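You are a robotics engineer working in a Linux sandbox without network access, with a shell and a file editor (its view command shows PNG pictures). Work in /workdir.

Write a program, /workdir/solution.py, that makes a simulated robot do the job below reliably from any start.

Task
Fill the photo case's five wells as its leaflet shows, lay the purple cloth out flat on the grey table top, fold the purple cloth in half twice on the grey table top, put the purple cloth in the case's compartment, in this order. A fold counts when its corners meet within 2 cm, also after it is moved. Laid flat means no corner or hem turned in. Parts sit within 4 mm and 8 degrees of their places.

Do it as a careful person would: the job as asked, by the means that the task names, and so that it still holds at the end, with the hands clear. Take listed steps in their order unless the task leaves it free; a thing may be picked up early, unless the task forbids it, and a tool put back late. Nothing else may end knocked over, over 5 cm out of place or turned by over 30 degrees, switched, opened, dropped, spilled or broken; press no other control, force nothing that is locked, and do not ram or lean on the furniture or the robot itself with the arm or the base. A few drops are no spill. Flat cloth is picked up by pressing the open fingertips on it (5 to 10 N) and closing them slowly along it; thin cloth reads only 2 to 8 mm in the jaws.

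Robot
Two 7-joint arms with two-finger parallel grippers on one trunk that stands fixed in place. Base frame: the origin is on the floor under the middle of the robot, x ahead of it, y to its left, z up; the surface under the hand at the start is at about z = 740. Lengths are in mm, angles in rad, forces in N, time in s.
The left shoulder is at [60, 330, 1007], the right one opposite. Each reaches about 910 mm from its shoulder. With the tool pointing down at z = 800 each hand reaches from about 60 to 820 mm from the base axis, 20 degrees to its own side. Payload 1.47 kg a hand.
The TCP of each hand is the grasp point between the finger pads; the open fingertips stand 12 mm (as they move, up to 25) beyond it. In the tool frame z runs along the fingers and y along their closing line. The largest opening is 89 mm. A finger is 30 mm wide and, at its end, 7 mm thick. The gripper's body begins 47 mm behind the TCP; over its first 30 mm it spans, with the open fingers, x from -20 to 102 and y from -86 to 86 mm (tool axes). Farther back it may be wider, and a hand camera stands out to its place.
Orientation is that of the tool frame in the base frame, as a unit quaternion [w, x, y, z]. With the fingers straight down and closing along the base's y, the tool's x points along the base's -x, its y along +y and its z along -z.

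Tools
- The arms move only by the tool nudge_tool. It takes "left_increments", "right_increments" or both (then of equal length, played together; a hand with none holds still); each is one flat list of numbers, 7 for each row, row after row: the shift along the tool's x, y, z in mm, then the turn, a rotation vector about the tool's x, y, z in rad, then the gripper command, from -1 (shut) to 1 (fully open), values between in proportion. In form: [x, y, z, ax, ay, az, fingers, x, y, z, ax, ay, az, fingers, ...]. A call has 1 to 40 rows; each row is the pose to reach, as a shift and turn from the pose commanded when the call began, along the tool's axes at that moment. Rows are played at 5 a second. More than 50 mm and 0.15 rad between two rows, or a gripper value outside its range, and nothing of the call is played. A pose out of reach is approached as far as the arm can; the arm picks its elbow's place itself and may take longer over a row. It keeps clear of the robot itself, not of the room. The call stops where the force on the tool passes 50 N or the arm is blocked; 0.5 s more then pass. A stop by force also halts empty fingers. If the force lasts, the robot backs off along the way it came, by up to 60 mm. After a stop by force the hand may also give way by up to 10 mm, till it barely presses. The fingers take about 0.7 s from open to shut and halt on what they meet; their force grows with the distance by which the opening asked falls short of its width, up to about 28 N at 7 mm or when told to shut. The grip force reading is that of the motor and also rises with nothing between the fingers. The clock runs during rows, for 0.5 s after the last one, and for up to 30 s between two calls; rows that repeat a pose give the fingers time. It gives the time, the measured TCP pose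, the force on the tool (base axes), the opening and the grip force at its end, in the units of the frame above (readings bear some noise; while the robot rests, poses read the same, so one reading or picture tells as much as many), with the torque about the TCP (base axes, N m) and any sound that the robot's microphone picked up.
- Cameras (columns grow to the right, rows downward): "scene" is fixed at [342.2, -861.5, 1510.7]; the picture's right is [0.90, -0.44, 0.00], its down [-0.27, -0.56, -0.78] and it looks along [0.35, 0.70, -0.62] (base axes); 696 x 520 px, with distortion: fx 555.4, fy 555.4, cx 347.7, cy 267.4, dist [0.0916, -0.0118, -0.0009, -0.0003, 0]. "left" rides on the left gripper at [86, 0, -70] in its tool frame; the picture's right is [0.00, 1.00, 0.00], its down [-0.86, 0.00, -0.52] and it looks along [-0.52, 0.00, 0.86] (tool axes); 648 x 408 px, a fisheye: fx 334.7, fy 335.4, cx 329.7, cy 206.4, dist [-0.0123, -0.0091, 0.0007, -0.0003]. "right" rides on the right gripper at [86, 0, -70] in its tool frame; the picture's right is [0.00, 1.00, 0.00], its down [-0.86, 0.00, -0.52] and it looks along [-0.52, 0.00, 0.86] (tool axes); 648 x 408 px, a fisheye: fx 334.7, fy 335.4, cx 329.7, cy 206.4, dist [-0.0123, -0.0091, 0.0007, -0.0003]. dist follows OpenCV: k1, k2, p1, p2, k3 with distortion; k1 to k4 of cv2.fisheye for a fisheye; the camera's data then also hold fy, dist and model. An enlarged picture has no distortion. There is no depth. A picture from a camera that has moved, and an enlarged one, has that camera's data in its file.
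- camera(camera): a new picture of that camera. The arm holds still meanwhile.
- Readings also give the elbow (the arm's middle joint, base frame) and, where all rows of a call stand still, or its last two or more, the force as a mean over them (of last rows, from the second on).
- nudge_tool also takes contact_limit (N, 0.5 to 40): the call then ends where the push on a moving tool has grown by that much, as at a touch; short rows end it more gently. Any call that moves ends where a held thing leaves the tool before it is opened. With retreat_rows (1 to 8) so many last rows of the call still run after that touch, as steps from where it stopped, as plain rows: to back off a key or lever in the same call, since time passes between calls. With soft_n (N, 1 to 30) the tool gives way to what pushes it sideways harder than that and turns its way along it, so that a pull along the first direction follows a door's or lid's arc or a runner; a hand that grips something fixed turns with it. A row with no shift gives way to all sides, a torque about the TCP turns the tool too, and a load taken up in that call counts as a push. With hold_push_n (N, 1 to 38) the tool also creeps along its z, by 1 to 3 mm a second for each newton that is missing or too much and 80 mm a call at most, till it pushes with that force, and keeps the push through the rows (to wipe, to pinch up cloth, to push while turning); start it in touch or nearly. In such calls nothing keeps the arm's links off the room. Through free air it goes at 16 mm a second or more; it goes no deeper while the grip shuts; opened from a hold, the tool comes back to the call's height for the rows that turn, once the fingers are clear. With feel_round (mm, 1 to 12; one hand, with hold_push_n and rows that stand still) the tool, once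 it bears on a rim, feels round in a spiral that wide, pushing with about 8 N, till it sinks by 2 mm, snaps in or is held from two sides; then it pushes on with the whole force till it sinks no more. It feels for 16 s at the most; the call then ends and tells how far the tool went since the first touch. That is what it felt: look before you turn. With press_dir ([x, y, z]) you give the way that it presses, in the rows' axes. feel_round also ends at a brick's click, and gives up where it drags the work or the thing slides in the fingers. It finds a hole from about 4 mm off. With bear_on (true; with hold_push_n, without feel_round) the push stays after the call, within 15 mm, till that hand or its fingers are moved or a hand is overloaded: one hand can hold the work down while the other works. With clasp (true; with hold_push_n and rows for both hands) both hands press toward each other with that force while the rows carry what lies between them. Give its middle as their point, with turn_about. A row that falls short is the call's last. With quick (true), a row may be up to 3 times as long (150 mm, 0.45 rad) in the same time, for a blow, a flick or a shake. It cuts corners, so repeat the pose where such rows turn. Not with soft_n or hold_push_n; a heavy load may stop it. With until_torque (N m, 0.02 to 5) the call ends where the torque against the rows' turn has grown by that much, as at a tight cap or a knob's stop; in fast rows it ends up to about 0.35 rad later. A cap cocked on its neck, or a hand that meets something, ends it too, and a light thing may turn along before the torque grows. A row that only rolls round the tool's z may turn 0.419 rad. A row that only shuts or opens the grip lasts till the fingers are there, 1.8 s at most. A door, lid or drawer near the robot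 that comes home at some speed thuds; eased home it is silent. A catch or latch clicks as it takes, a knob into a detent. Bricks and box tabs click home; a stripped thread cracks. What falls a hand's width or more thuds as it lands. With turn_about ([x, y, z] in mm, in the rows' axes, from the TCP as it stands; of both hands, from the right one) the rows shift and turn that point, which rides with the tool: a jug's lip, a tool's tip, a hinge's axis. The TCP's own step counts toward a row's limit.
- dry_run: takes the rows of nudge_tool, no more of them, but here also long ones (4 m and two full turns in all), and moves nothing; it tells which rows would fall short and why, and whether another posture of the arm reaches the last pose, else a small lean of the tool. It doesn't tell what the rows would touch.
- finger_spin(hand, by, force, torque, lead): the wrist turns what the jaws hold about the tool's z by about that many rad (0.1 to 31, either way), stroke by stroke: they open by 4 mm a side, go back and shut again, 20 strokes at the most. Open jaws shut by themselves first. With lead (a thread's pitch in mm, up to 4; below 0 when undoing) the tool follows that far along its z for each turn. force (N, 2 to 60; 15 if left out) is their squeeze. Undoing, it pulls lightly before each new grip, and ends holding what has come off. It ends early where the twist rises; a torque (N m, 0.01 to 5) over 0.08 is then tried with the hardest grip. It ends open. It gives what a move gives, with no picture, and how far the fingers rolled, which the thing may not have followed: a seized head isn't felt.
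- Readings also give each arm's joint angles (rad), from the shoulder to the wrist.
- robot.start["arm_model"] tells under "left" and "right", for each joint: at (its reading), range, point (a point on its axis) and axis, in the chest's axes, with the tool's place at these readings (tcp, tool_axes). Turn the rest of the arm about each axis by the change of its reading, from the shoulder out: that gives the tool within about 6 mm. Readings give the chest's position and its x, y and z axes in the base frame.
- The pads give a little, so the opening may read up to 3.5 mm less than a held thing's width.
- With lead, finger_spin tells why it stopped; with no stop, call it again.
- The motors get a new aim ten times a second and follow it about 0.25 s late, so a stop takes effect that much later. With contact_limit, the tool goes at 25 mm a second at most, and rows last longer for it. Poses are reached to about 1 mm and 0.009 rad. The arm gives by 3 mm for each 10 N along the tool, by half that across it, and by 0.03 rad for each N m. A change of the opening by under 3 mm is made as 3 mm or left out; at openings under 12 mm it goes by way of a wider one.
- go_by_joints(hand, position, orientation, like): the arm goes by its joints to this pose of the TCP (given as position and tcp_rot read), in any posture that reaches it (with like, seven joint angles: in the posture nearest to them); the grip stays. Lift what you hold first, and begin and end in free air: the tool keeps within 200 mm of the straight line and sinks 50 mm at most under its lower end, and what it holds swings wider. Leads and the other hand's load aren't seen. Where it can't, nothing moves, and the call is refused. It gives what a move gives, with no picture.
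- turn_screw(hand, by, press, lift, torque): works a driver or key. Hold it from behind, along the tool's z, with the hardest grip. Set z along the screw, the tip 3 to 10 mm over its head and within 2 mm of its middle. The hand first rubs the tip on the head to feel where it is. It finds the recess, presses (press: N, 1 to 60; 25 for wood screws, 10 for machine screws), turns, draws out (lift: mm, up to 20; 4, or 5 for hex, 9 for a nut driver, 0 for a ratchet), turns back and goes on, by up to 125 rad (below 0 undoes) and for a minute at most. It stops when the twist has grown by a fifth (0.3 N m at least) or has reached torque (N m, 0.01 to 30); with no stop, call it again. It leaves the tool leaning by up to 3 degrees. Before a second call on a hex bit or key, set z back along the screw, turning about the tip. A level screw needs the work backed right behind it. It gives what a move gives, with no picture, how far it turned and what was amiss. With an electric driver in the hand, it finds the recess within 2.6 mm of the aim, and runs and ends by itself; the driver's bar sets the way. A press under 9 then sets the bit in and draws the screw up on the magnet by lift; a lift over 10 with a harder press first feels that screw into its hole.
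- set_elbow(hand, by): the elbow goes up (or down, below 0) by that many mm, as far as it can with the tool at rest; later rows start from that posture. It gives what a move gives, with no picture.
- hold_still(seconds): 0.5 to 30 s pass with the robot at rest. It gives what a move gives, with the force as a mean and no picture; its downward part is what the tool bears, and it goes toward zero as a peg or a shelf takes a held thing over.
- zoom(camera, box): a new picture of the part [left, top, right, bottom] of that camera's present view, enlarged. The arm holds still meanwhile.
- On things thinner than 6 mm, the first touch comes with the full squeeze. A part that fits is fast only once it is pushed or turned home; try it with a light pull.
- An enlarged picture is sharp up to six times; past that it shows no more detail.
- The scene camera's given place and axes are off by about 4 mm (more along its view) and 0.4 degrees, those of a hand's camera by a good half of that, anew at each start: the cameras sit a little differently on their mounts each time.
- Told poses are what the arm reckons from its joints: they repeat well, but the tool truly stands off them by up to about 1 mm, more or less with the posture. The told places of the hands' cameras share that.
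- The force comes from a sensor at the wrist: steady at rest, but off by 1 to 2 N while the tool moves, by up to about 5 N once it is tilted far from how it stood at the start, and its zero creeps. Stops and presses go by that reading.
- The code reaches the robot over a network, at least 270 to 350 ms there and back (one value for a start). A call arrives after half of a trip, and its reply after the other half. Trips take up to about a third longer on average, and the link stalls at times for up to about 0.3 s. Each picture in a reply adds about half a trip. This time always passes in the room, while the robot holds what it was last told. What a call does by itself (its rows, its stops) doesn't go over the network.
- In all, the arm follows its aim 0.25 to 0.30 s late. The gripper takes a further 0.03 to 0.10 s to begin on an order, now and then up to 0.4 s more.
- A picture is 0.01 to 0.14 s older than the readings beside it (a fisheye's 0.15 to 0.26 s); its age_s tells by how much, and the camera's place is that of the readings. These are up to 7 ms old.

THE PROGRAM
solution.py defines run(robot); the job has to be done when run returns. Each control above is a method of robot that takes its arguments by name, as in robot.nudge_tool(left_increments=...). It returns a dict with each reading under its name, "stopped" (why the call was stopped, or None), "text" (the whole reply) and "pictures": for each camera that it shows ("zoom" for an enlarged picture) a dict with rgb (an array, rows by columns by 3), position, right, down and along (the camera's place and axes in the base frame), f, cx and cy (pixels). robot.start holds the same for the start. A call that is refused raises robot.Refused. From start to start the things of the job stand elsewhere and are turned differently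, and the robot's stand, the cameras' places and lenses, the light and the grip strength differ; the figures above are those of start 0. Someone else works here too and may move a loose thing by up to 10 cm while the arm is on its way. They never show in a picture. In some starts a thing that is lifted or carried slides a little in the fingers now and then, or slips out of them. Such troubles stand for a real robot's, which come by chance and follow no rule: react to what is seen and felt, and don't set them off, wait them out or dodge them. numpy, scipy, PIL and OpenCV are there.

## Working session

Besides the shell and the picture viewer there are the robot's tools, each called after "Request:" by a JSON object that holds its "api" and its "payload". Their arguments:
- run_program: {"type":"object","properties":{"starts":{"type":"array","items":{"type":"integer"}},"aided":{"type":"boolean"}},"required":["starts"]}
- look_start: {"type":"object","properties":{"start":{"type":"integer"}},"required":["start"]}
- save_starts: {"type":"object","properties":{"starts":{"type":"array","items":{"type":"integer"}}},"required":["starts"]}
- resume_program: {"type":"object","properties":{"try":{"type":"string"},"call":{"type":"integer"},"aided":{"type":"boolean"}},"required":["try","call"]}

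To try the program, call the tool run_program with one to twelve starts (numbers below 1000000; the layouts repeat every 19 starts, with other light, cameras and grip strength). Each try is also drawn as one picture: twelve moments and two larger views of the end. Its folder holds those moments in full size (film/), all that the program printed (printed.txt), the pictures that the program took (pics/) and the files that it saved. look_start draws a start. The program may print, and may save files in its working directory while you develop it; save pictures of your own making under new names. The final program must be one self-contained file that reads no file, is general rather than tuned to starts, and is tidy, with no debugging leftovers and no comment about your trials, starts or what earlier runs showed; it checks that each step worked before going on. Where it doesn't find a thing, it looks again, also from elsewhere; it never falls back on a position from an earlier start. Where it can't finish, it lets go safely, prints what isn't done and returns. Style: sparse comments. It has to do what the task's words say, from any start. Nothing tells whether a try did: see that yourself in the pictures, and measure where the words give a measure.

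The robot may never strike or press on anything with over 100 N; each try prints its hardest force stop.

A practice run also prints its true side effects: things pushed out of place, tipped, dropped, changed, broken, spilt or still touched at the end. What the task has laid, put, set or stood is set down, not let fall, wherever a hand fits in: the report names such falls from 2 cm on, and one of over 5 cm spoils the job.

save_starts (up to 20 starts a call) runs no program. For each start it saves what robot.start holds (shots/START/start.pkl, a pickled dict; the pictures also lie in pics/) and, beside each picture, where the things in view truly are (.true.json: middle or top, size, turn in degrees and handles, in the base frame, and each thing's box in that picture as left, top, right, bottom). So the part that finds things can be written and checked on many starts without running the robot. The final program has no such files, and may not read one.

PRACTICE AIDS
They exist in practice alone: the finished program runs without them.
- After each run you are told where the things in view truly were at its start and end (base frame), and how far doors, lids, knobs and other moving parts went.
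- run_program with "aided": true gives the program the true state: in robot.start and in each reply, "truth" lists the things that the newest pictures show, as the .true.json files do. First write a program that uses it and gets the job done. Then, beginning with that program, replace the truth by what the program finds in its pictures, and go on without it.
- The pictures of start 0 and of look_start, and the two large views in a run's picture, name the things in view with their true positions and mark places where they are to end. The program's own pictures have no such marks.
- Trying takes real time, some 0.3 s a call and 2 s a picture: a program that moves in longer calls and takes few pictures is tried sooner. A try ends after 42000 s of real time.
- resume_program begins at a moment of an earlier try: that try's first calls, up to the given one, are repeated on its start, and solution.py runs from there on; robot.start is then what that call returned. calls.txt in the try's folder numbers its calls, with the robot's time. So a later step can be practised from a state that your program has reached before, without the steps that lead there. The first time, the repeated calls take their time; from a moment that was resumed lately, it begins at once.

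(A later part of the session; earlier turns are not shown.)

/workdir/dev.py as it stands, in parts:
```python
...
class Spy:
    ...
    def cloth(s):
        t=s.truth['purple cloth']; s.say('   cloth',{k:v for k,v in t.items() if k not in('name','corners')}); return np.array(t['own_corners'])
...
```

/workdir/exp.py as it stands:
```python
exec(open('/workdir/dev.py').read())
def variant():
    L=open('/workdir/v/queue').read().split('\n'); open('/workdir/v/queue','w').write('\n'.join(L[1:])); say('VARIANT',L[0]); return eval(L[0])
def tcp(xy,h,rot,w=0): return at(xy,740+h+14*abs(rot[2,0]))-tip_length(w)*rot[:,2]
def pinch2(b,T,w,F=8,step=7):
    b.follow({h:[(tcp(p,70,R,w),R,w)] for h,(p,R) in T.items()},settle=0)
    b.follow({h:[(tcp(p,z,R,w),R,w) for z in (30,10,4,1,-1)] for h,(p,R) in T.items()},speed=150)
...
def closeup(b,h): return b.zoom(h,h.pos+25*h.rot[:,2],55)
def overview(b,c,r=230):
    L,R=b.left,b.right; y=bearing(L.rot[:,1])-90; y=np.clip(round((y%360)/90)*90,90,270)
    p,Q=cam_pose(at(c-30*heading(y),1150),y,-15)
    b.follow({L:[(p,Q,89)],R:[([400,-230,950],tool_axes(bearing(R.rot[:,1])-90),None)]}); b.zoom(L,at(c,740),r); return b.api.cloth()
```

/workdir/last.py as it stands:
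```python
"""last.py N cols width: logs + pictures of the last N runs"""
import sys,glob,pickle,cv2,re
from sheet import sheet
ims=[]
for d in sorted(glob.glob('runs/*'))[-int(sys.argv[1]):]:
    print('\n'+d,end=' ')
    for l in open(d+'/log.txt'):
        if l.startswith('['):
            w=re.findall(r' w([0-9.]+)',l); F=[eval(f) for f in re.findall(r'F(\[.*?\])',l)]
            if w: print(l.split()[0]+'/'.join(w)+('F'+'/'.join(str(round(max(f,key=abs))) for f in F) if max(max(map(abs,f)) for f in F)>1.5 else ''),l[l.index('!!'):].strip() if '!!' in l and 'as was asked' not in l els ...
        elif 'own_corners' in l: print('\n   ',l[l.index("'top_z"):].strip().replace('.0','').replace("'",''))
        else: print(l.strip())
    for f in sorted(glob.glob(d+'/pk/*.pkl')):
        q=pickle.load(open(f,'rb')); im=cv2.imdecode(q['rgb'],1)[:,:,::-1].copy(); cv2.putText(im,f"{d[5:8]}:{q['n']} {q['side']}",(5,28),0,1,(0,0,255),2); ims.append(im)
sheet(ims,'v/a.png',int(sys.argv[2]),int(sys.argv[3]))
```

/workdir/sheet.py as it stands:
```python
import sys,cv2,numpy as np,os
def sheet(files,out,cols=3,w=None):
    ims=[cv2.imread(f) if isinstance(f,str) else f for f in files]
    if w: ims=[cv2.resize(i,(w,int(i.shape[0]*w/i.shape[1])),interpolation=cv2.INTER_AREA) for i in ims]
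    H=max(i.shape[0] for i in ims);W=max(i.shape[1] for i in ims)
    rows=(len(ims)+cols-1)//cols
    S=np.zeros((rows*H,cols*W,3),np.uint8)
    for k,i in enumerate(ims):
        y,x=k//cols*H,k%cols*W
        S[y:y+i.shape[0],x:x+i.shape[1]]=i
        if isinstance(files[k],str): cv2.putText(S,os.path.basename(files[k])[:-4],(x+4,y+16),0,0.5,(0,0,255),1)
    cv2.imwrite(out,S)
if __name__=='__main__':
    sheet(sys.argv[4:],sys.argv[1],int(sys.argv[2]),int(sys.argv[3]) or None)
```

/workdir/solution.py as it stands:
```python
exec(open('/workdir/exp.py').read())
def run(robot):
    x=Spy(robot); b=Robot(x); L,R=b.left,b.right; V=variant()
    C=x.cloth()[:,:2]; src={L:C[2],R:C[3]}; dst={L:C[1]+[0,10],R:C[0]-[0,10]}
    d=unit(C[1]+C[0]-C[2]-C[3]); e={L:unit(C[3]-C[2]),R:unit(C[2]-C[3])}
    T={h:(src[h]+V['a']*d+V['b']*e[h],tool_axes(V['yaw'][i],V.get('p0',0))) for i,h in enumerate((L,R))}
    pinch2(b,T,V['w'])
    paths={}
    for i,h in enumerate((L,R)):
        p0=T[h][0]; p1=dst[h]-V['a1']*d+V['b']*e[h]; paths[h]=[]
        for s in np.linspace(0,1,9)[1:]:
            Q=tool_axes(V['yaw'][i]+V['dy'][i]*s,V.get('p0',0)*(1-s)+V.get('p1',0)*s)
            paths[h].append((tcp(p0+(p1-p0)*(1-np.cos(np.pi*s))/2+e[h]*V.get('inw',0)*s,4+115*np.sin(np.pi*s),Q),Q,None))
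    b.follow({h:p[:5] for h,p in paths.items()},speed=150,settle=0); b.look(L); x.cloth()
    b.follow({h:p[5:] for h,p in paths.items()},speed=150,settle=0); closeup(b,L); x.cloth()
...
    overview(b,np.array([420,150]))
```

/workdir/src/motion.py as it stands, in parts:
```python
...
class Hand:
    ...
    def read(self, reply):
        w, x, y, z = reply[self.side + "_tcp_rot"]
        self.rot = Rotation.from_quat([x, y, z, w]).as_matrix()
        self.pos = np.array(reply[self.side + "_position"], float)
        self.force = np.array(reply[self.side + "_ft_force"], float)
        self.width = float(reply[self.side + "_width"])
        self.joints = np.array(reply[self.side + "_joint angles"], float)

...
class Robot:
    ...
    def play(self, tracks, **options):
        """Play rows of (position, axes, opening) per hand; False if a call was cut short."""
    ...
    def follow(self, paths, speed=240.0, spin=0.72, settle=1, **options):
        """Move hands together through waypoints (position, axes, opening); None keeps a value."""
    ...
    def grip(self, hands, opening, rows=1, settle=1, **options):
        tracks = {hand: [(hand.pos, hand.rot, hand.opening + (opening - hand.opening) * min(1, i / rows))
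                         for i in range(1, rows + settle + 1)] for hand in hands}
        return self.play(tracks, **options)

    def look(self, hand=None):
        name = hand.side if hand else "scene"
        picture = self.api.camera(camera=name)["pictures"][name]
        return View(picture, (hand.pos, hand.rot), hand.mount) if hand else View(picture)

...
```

View /workdir/v/a.png

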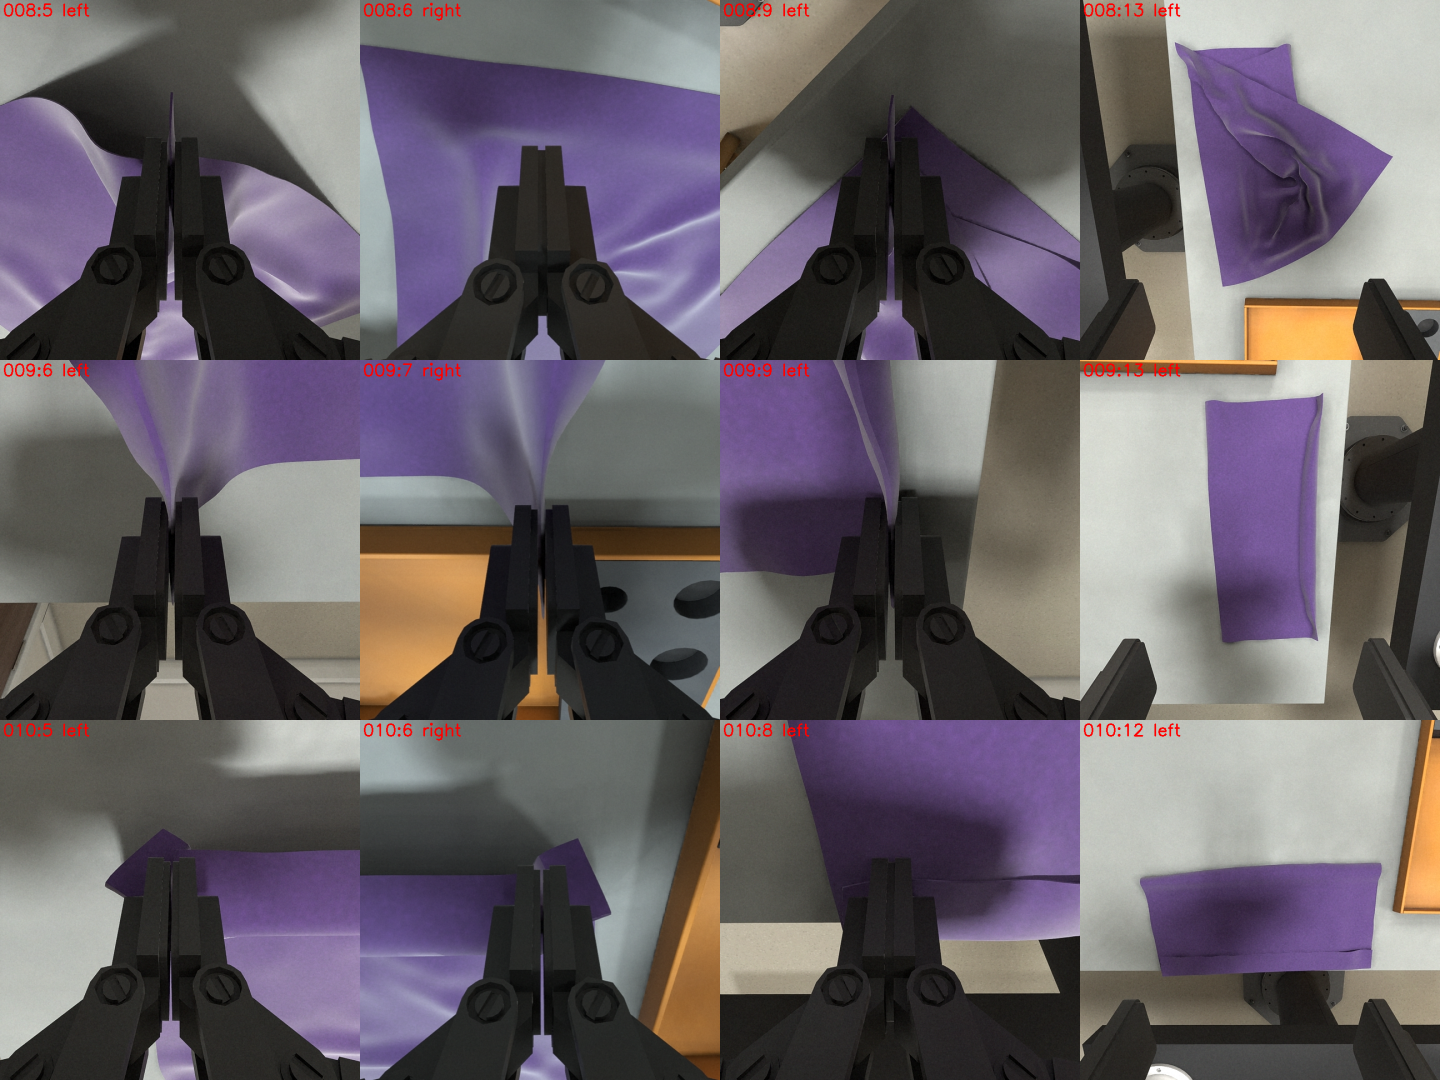

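```bash
cd /workdir
python3 - <<'E'
s=open('exp.py').read()
a=s.index("    tr={}"); e=s.index("def closeup")
s=s[:a]+'''    b.play({h:[(h.pos,h.rot,o) for o in list(np.linspace(w,13,5))+[0,0]] for h in T},hold_push_n=F)
'''+s[e:]
open('exp.py','w').write(s)
s=open('solution.py').read()
s=s.replace("closeup(b,L); closeup(b,R); x.cloth()","x.cloth()").replace("p[:2]","p[:5]").replace("p[2:]","p[5:]").replace("x.cloth()\n    b.follow({h:p[5","b.look(L); x.cloth()\n    b.follow({h:p[5").replace("+e[h]*5*np.sin(np.pi*s)","+e[h]*V.get('inw',0)*s")
s=s.replace("""    b.grip([L,R],45,rows=2,settle=0)
    b.follow({h:[(h.pos+at(-d*10,10),None,None),(h.pos+at(-d*20,100),None,None)] for h in (L,R)},settle=0)""","""    b.grip([L,R],V.get('ro',45),rows=2,settle=0)
    b.follow({h:[(h.pos+at(d*V['wipe'],2),None,None),(h.pos+at(d*V['wipe'],70),None,None)] for h in (L,R)},settle=0,speed=100)""")
s=s.replace("dst[h]-V['a']*d","dst[h]-V['a1']*d")
open('solution.py','w').write(s)
E
cat > v/queue <<'E'
dict(a=18,b=20,w=50,yaw=(90,270),dy=(0,0),a1=55,wipe=60,ro=30)
dict(a=18,b=20,w=50,yaw=(90,270),dy=(90,-90),a1=40,wipe=0,inw=8)
dict(a=20,b=18,w=50,yaw=(180,180),dy=(90,-90),a1=25,wipe=30,inw=25)
dict(a=5,b=16,w=44,yaw=(90,270),dy=(0,0),a1=40,wipe=40,ro=30)
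E
```

```text
(no output)
```

Request:
{"api": "resume_program", "payload": {"try": "007_start8", "call": 42, "aided": true}}

```text
start 8: the program ran to its end; ended at 163 s after 12 calls; force stops 0; side effects: none; picture: runs/011_start8/film.png
truly, at the start (base frame, mm): orange photo case middle [563.0, -163.0, 753.0], turned 89.0 degrees; puck light middle [625.0, -403.0, 765.0], turned -148.0 degrees; macro lens middle [373.0, -375.0, 768.0], turned -90.0 degrees; ball head middle [455.0, -292.0, 766.0], turned -69.0 degrees; putty pot middle [549.0, -375.0, 767.0], turned -90.0 degrees; lens spray middle [597.0, -299.0, 762.0], turned -177.0 degrees; purple cloth middle [420.0, 127.0, 758.0], its own corners [[447.0, 248.0, 741.0], [481.0, 125.0, 741.0], [297.0, 87.0, 760.0], [389.0, 33.0, 790.0]], 24% lying open; grey table top top [699.0, -10.0, 740.0], turned 90.0 degrees; case's compartment top [507.0, -162.0, 745.0], turned 89.0 degrees; narrow plywood board middle [505.0, -375.0, 744.0], turned -90.0 degrees
truly, at the end (base frame, mm): orange photo case middle [563.0, -163.0, 753.0], turned 89.0 degrees; puck light middle [625.0, -403.0, 765.0], turned -148.0 degrees; macro lens middle [373.0, -375.0, 768.0], turned -90.0 degrees; ball head middle [455.0, -292.0, 766.0], turned -69.0 degrees; putty pot middle [549.0, -375.0, 767.0], turned -90.0 degrees; lens spray middle [597.0, -299.0, 762.0], turned -177.0 degrees; purple cloth middle [416.0, 149.0, 742.0], its own corners [[334.0, -21.0, 742.0], [326.0, 312.0, 741.0], [340.0, 316.0, 760.0], [339.0, -22.0, 749.0]], 50% lying open; grey table top top [699.0, -10.0, 740.0], turned 90.0 degrees; case's compartment top [507.0, -162.0, 745.0], turned 89.0 degrees; narrow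 plywood board middle [505.0, -375.0, 744.0], turned -90.0 degrees; cross coupler middle [645.0, -535.0, 753.0], turned -45.0 degrees
```

Request:
{"api": "resume_program", "payload": {"try": "007_start8", "call": 42, "aided": true}}

```text
start 8: the program ran to its end; ended at 160 s after 12 calls; force stops 0; side effects: none; picture: runs/012_start8/film.png
truly, at the start (base frame, mm): orange photo case middle [563.0, -163.0, 753.0], turned 89.0 degrees; puck light middle [625.0, -403.0, 765.0], turned -148.0 degrees; macro lens middle [373.0, -375.0, 768.0], turned -90.0 degrees; ball head middle [455.0, -292.0, 766.0], turned -69.0 degrees; putty pot middle [549.0, -375.0, 767.0], turned -90.0 degrees; lens spray middle [597.0, -299.0, 762.0], turned -177.0 degrees; purple cloth middle [420.0, 127.0, 758.0], its own corners [[447.0, 248.0, 741.0], [481.0, 125.0, 741.0], [297.0, 87.0, 760.0], [389.0, 33.0, 790.0]], 24% lying open; grey table top top [699.0, -10.0, 740.0], turned 90.0 degrees; case's compartment top [507.0, -162.0, 745.0], turned 89.0 degrees; narrow plywood board middle [505.0, -375.0, 744.0], turned -90.0 degrees
truly, at the end (base frame, mm): orange photo case middle [563.0, -163.0, 753.0], turned 89.0 degrees; puck light middle [625.0, -403.0, 765.0], turned -148.0 degrees; macro lens middle [373.0, -375.0, 768.0], turned -90.0 degrees; ball head middle [455.0, -292.0, 766.0], turned -69.0 degrees; putty pot middle [549.0, -375.0, 767.0], turned -90.0 degrees; lens spray middle [597.0, -299.0, 762.0], turned -177.0 degrees; purple cloth middle [405.0, 146.0, 743.0], its own corners [[325.0, -19.0, 746.0], [323.0, 305.0, 741.0], [352.0, 305.0, 744.0], [391.0, -22.0, 746.0]], 44% lying open; grey table top top [699.0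, -10.0, 740.0], turned 90.0 degrees; case's compartment top [507.0, -162.0, 745.0], turned 89.0 degrees; narrow plywood board middle [505.0, -375.0, 744.0], turned -90.0 degrees; cross coupler middle [645.0, -535.0, 753.0], turned -45.0 degrees
```

Request:
{"api": "resume_program", "payload": {"try": "007_start8", "call": 42, "aided": true}}

```text
start 8: the program ran to its end; ended at 161 s after 11 calls; force stops 0; side effects: none; picture: runs/013_start8/film.png
truly, at the start (base frame, mm): orange photo case middle [563.0, -163.0, 753.0], turned 89.0 degrees; puck light middle [625.0, -403.0, 765.0], turned -148.0 degrees; macro lens middle [373.0, -375.0, 768.0], turned -90.0 degrees; ball head middle [455.0, -292.0, 766.0], turned -69.0 degrees; putty pot middle [549.0, -375.0, 767.0], turned -90.0 degrees; lens spray middle [597.0, -299.0, 762.0], turned -177.0 degrees; purple cloth middle [420.0, 127.0, 758.0], its own corners [[447.0, 248.0, 741.0], [481.0, 125.0, 741.0], [297.0, 87.0, 760.0], [389.0, 33.0, 790.0]], 24% lying open; grey table top top [699.0, -10.0, 740.0], turned 90.0 degrees; case's compartment top [507.0, -162.0, 745.0], turned 89.0 degrees; narrow plywood board middle [505.0, -375.0, 744.0], turned -90.0 degrees
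truly, at the end (base frame, mm): orange photo case middle [563.0, -163.0, 753.0], turned 89.0 degrees; puck light middle [625.0, -403.0, 765.0], turned -148.0 degrees; macro lens middle [373.0, -375.0, 768.0], turned -90.0 degrees; ball head middle [455.0, -292.0, 766.0], turned -69.0 degrees; putty pot middle [549.0, -375.0, 767.0], turned -90.0 degrees; lens spray middle [597.0, -299.0, 762.0], turned -177.0 degrees; purple cloth middle [374.0, 142.0, 747.0], its own corners [[311.0, -21.0, 743.0], [312.0, 307.0, 741.0], [337.0, 283.0, 742.0], [320.0, -4.0, 743.0]], 38% lying open; grey table top top [699.0, -10.0, 740.0], turned 90.0 degrees; case's compartment top [507.0, -162.0, 745.0], turned 89.0 degrees; narrow plywood board middle [505.0, -375.0, 744.0], turned -90.0 degrees; cross coupler middle [645.0, -535.0, 753.0], turned -45.0 degrees
```

Request:
{"api": "resume_program", "payload": {"try": "007_start8", "call": 42, "aided": true}}

```text
start 8: the program ran to its end; ended at 162 s after 12 calls; force stops 0; side effects: none; picture: runs/014_start8/film.png
truly, at the start (base frame, mm): orange photo case middle [563.0, -163.0, 753.0], turned 89.0 degrees; puck light middle [625.0, -403.0, 765.0], turned -148.0 degrees; macro lens middle [373.0, -375.0, 768.0], turned -90.0 degrees; ball head middle [455.0, -292.0, 766.0], turned -69.0 degrees; putty pot middle [549.0, -375.0, 767.0], turned -90.0 degrees; lens spray middle [597.0, -299.0, 762.0], turned -177.0 degrees; purple cloth middle [420.0, 127.0, 758.0], its own corners [[447.0, 248.0, 741.0], [481.0, 125.0, 741.0], [297.0, 87.0, 760.0], [389.0, 33.0, 790.0]], 24% lying open; grey table top top [699.0, -10.0, 740.0], turned 90.0 degrees; case's compartment top [507.0,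 -162.0, 745.0], turned 89.0 degrees; narrow plywood board middle [505.0, -375.0, 744.0], turned -90.0 degrees
truly, at the end (base frame, mm): orange photo case middle [563.0, -163.0, 753.0], turned 89.0 degrees; puck light middle [625.0, -403.0, 765.0], turned -148.0 degrees; macro lens middle [373.0, -375.0, 768.0], turned -90.0 degrees; ball head middle [455.0, -292.0, 766.0], turned -69.0 degrees; putty pot middle [549.0, -375.0, 767.0], turned -90.0 degrees; lens spray middle [597.0, -299.0, 762.0], turned -177.0 degrees; purple cloth middle [439.0, 176.0, 745.0], its own corners [[347.0, -23.0, 741.0], [324.0, 315.0, 741.0], [323.0, 311.0, 750.0], [617.0, 166.0, 741.0]], 55% lying open; grey table top top [699.0, -10.0, 740.0], turned 90.0 degrees; case's compartment top [507.0, -162.0, 745.0], turned 89.0 degrees; narrow plywood board middle [505.0, -375.0, 744.0], turned -90.0 degrees; cross coupler middle [645.0, -535.0, 753.0], turned -45.0 degrees
```

```bash
cd /workdir; python3 last.py 4 6 320 | grep -v "top_z: 753"; grep hold_push runs/011*/log.txt | cut -c1-200
```

```text
runs/011_start8 VARIANT dict(a=18,b=20,w=50,yaw=(90,270),dy=(0,0),a1=55,wipe=60,ro=30)

[1]54.8/49.5  [2]50.5/49.5  [3]50.8/50.0F4/3  [4]2.5/3.2F8/8  [5]2.5/2.5  
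    top_z: 863, own_corners: [[338, -22, 743], [327, 312, 741], [449, 321, 846], [460, -21, 845]], lies_open: 0.5}
[7]2.5/2.5  
    top_z: 762, own_corners: [[337, -22, 742], [327, 312, 741], [368, 317, 744], [378, -23, 746]], lies_open: 0.5}
[9]30.5/30.5  [10]30.5/30.5  [11]88.8/30.5  
    top_z: 760, own_corners: [[334, -21, 742], [326, 312, 741], [340, 316, 760], [339, -22, 749]], lies_open: 0.5}

runs/012_start8 VARIANT dict(a=18,b=20,w=50,yaw=(90,270),dy=(90,-90),a1=40,wipe=0,inw=8)

[1]54.8/49.5  [2]50.5/49.5  [3]50.8/50.0F4/3  [4]2.0/2.0F8/8  [5]2.5/2.5F-4/3  
    top_z: 862, own_corners: [[337, -22, 743], [327, 311, 741], [420, 307, 846], [431, -7, 846]], lies_open: 0.49}
[7]2.0/2.0F-7/7  
    top_z: 765, own_corners: [[331, -22, 744], [325, 309, 741], [334, 290, 744], [344, 6, 748]], lies_open: 0.44}
[9]44.8/44.8  [10]44.8/44.8  [11]88.8/44.8  
    top_z: 763, own_corners: [[325, -19, 746], [323, 305, 741], [352, 305, 744], [391, -22, 746]], lies_open: 0.44}

runs/013_start8 VARIANT dict(a=20,b=18,w=50,yaw=(180,180),dy=(90,-90),a1=25,wipe=30,inw=25)

[1]50.0/49.5  [2]50.5/50.0F5/4  [3]4.5/4.0F8/7  [4]2.8/2.5F-16/16  
    top_z: 862, own_corners: [[325, -19, 743], [313, 305, 741], [439, 297, 846], [447, 3, 846]], lies_open: 0.42}
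[6]2.0/2.0F16/6  
    top_z: 778, own_corners: [[314, -25, 744], [313, 306, 741], [341, 279, 740], [349, -10, 746]], lies_open: 0.37}
[8]45.2/45.2  [9]45.2/45.2  [10]88.8/45.2  
    top_z: 778, own_corners: [[311, -21, 743], [312, 307, 741], [337, 283, 742], [320, -4, 743]], lies_open: 0.38}

runs/014_start8 VARIANT dict(a=5,b=16,w=44,yaw=(90,270),dy=(0,0),a1=40,wipe=40,ro=30)

[1]48.0/43.5  [2]43.5/43.5  [3]43.5/43.5F3/3  [4]2.0/4.0F7/8  [5]2.0/0.0 !! ['stopped in row 3 (right hand): the held thing left the tool; the commanded pose is now the measured one'] 
    top_z: 803, own_corners: [[343, -22, 741], [336, 317, 741], [640, 316, 788], [686, 15, 741]], lies_open: 0.9}
[7]2.0/0.0  
    top_z: 766, own_corners: [[351, -25, 741], [327, 314, 741], [353, 309, 741], [619, 165, 741]], lies_open: 0.56}
[9]29.5/30.0  [10]29.5/30.0  [11]88.5/30.0  
    top_z: 768, own_corners: [[347, -23, 741], [324, 315, 741], [323, 311, 750], [617, 166, 741]], lies_open: 0.55}
[4] {left: 7, right: 7, hold_push_n: 8} real=65.6/84 t=149.3 L[635.8,306.0,765.2] F[-0.1,0.6,8.5] w2.5 q[-0.8,1.0,1.1,1.7,-1.0,1.1,-0.9] R[648.0,11.9,766.0] F[-0.2,-0.7,7.9] w3.2 q[0.7,1.0,-0.3,1.2,0.
```

View /workdir/v/a.png

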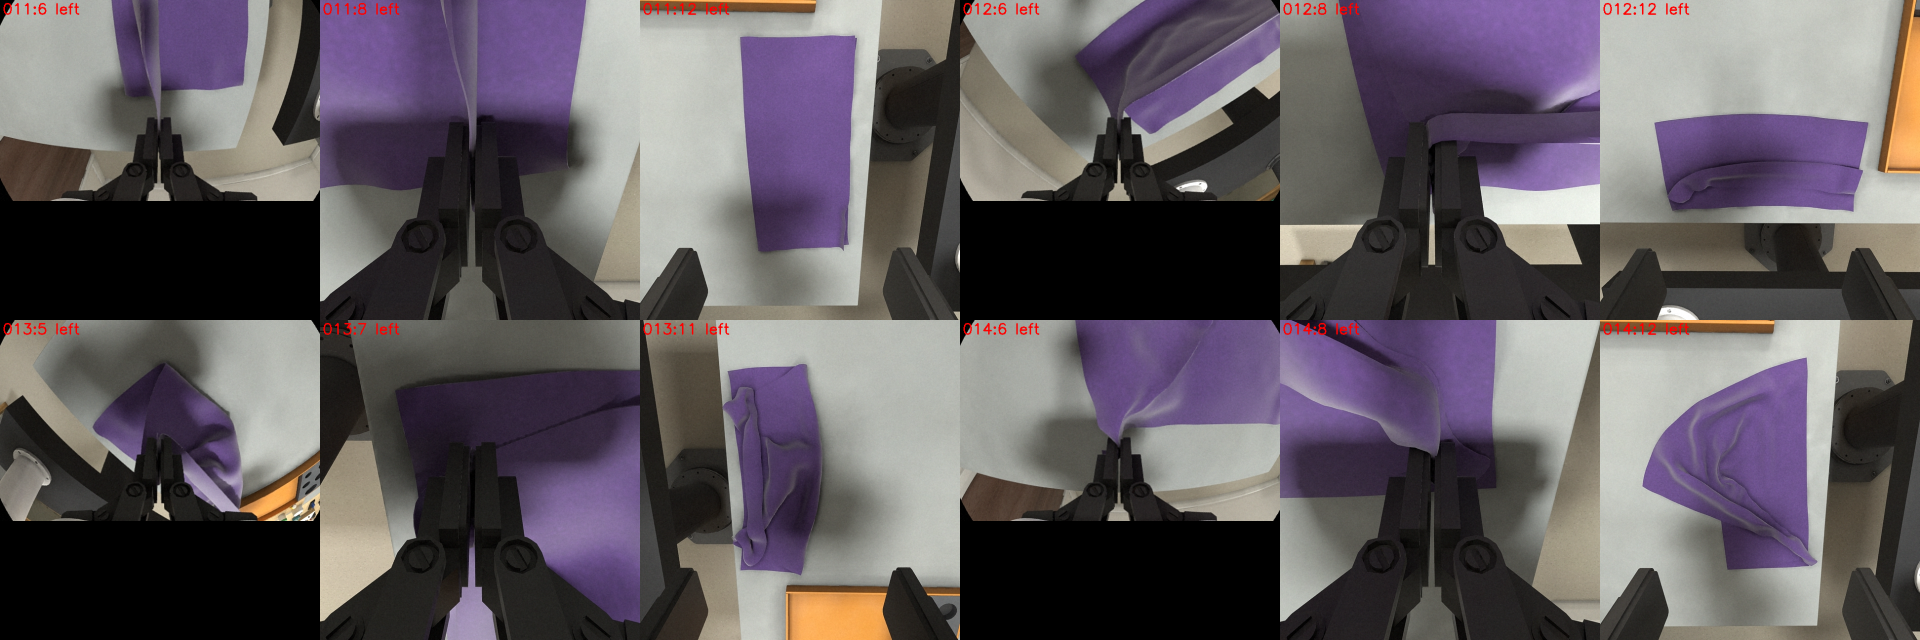

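```bash
cd /workdir && ls && wc -l src/* dev.py exp.py && cat src/base.py
```

```text
brief.py
dev.py
exp.py
last.py
pics
pk.py
runs
sheet.py
shots
solution.py
src
start0
surveys.py
t1.py
t2.py
truth.py
v
    1 src/ORDER
  188 src/base.py
  221 src/cloth.py
   63 src/clothsee.py
  183 src/motion.py
   53 dev.py
   13 exp.py
  722 total
import cv2
import numpy as np
from scipy import ndimage
from scipy.optimize import least_squares, minimize
from scipy.spatial.transform import Rotation, Slerp

TABLE_Z = 740.0
UP = np.array([0.0, 0.0, 1.0])
MAX_OPENING = 89.0
CAMERA_IN_TOOL = np.array([86.0, 0.0, -70.0])
CAMERA_PITCH = 31.1


class GiveUp(Exception):
    """A step cannot be finished."""


# ---------------------------------------------------------------- geometry

def norm(v):
    return float(np.linalg.norm(v))


def unit(v):
    v = np.asarray(v, float)
    return v / max(np.linalg.norm(v), 1e-9)


def at(xy, z):
    return np.array([xy[0], xy[1], z], float)


def heading(degrees):
    a = np.radians(degrees)
    return np.array([np.cos(a), np.sin(a)])


def bearing(v):
    return float(np.degrees(np.arctan2(v[1], v[0])))


def wrap(degrees):
    return (degrees + 180.0) % 360.0 - 180.0


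def left_of(v):
    return np.array([-v[1], v[0]])


def turn(axis, degrees):
    return Rotation.from_rotvec(unit(axis) * np.radians(degrees)).as_matrix()


def angle_between(a, b):
    return float(np.degrees(np.arccos(np.clip(unit(a) @ unit(b), -1, 1))))


def tool_axes(yaw, pitch=0.0, roll=0.0):
    """Fingers down, the camera facing `yaw`; pitch swings the fingertips toward that heading."""
    return turn(UP, yaw) @ np.diag([-1.0, 1.0, -1.0]) @ turn([0, 1, 0], -pitch) @ turn([0, 0, 1], roll)


def tip_length(opening):
    """How far the fingertips stand beyond the TCP; the linkage pushes them out as it shuts."""
    return np.sqrt(55.0 ** 2 - (opening / 2 - 8) ** 2) - 29.5


class Box:
    """An upright box standing on the table; `yaw` is the heading of its length."""

    def __init__(self, centre, yaw, length, width, top=TABLE_Z):
        self.centre, self.yaw, self.top = np.array(centre[:2], float), yaw, top
        self.half = np.array([length, width]) / 2
        self.axes = np.array([heading(yaw), heading(yaw + 90)])

    def point(self, local):
        return self.centre + np.asarray(local, float) @ self.axes

    def local(self, points):
        return (np.asarray(points, float)[..., :2] - self.centre) @ self.axes.T

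    def corners(self):
        return self.point(self.half * [[1, 1], [-1, 1], [-1, -1], [1, -1]])

    def outline(self, per_side=16):
        corners, steps = self.corners(), np.arange(per_side)[:, None, None] / per_side
        return (corners + steps * (np.roll(corners, -1, 0) - corners)).reshape(-1, 2)

    def gap(self, points):
        """Distance from the footprint, negative inside it."""
        over = np.abs(self.local(points)) - self.half
        return np.linalg.norm(np.maximum(over, 0), axis=-1) + np.minimum(over.max(-1), 0)

    def distance(self, points):
        side, above = self.gap(points), points[..., 2] - self.top
        return np.hypot(np.maximum(side, 0), np.maximum(above, 0)) + np.minimum(np.maximum(side, above), 0)


# ---------------------------------------------------------------- cameras

class View:
    """A picture with its camera model."""

    def __init__(self, picture, tool=None, mount=None):
        self.rgb = np.ascontiguousarray(picture["rgb"], np.uint8)
        self.told_origin = np.array(picture["position"], float)
        axes = np.array([picture["right"], picture["down"], picture["along"]], float).T
        u, _, vt = np.linalg.svd(axes)
        self.told_axes = u @ vt
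        self.focal = np.array([picture["f"], picture.get("fy", picture["f"])], float)
        self.centre = np.array([picture["cx"], picture["cy"]], float)
        self.model = picture.get("model")
        self.dist = np.array(picture.get("dist", np.zeros(5)), float)
        self.tool = tool
        self.remount(mount)

    def remount(self, mount):
        self.origin, self.axes = self.told_origin, self.told_axes
        if mount is not None and self.tool is not None:
            tool_rot = self.tool[1]
            self.origin = self.told_origin + tool_rot @ mount[:3]
            self.axes = Rotation.from_rotvec(tool_rot @ mount[3:]).as_matrix() @ self.told_axes

    def _spread(self, theta):
        k, t2 = self.dist, theta * theta
        return 1 + t2 * (k[0] + t2 * (k[1] + t2 * (k[2] + t2 * k[3])))

    def _distort(self, xy):
        k1, k2, p1, p2, k3 = self.dist
        x, y = xy[..., 0], xy[..., 1]
        r2 = np.minimum(x * x + y * y, 1.5)
        gain = 1 + r2 * (k1 + r2 * (k2 + r2 * k3))
        return np.stack([x * gain + 2 * p1 * x * y + p2 * (r2 + 2 * x * x),
                         y * gain + p1 * (r2 + 2 * y * y) + 2 * p2 * x * y], -1)

    def project(self, points):
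        local = (np.asarray(points, float) - self.origin) @ self.axes
        if self.model == "fisheye":
            radius = np.maximum(np.hypot(local[..., 0], local[..., 1]), 1e-9)
            theta = np.minimum(np.arctan2(radius, local[..., 2]), 1.6)
            xy = local[..., :2] * (theta * self._spread(theta) / radius)[..., None]
        else:
            xy = local[..., :2] / np.maximum(local[..., 2:], 1e-3)
            if self.model is not None:
                xy = self._distort(xy)
        return xy * self.focal + self.centre

    def rays(self, pixels):
        seen = (np.asarray(pixels, float) - self.centre) / self.focal
        if self.model == "fisheye":
            radius = np.maximum(np.linalg.norm(seen, axis=-1, keepdims=True), 1e-9)
            theta = radius
            for _ in range(8):
                theta = radius / self._spread(theta)
            local = np.concatenate([seen / radius * np.sin(theta), np.cos(theta)], -1)
        else:
            xy = seen
            if self.model is not None:
                for _ in range(8):
                    xy = xy + seen - self._distort(xy)
            local = np.concatenate([xy, np.ones_like(xy[..., :1])], -1)
        world = local @ self.axes.T
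        return world / np.linalg.norm(world, axis=-1, keepdims=True)

    def on_plane(self, pixels, z):
        ray = self.rays(pixels)
        return self.origin + ray * (z - self.origin[2]) / np.minimum(ray[..., 2:], -1e-3)


class TopView:
    """A picture redrawn from straight above, one pixel to the millimetre, columns along x."""

    def __init__(self, view, low, high, z):
        self.low = np.array(low, float)
        xs, ys = np.meshgrid(np.arange(low[0], high[0]), np.arange(low[1], high[1]))
        self.xy = np.dstack([xs, ys])
        pixels = view.project(np.dstack([xs, ys, np.full(xs.shape, z)])).astype(np.float32)
        self.rgb = cv2.remap(view.rgb, pixels, None, cv2.INTER_LINEAR)
        self.seen = cv2.remap(np.ones(view.rgb.shape[:2], np.uint8), pixels, None, cv2.INTER_NEAREST) > 0


def largest_blob(mask):
    labels, count = ndimage.label(mask)
    return labels == 1 + np.argmax(np.bincount(labels.ravel())[1:]) if count else mask > 0


def disc(radius):
    return cv2.getStructuringElement(cv2.MORPH_ELLIPSE, (2 * radius + 1, 2 * radius + 1))
```

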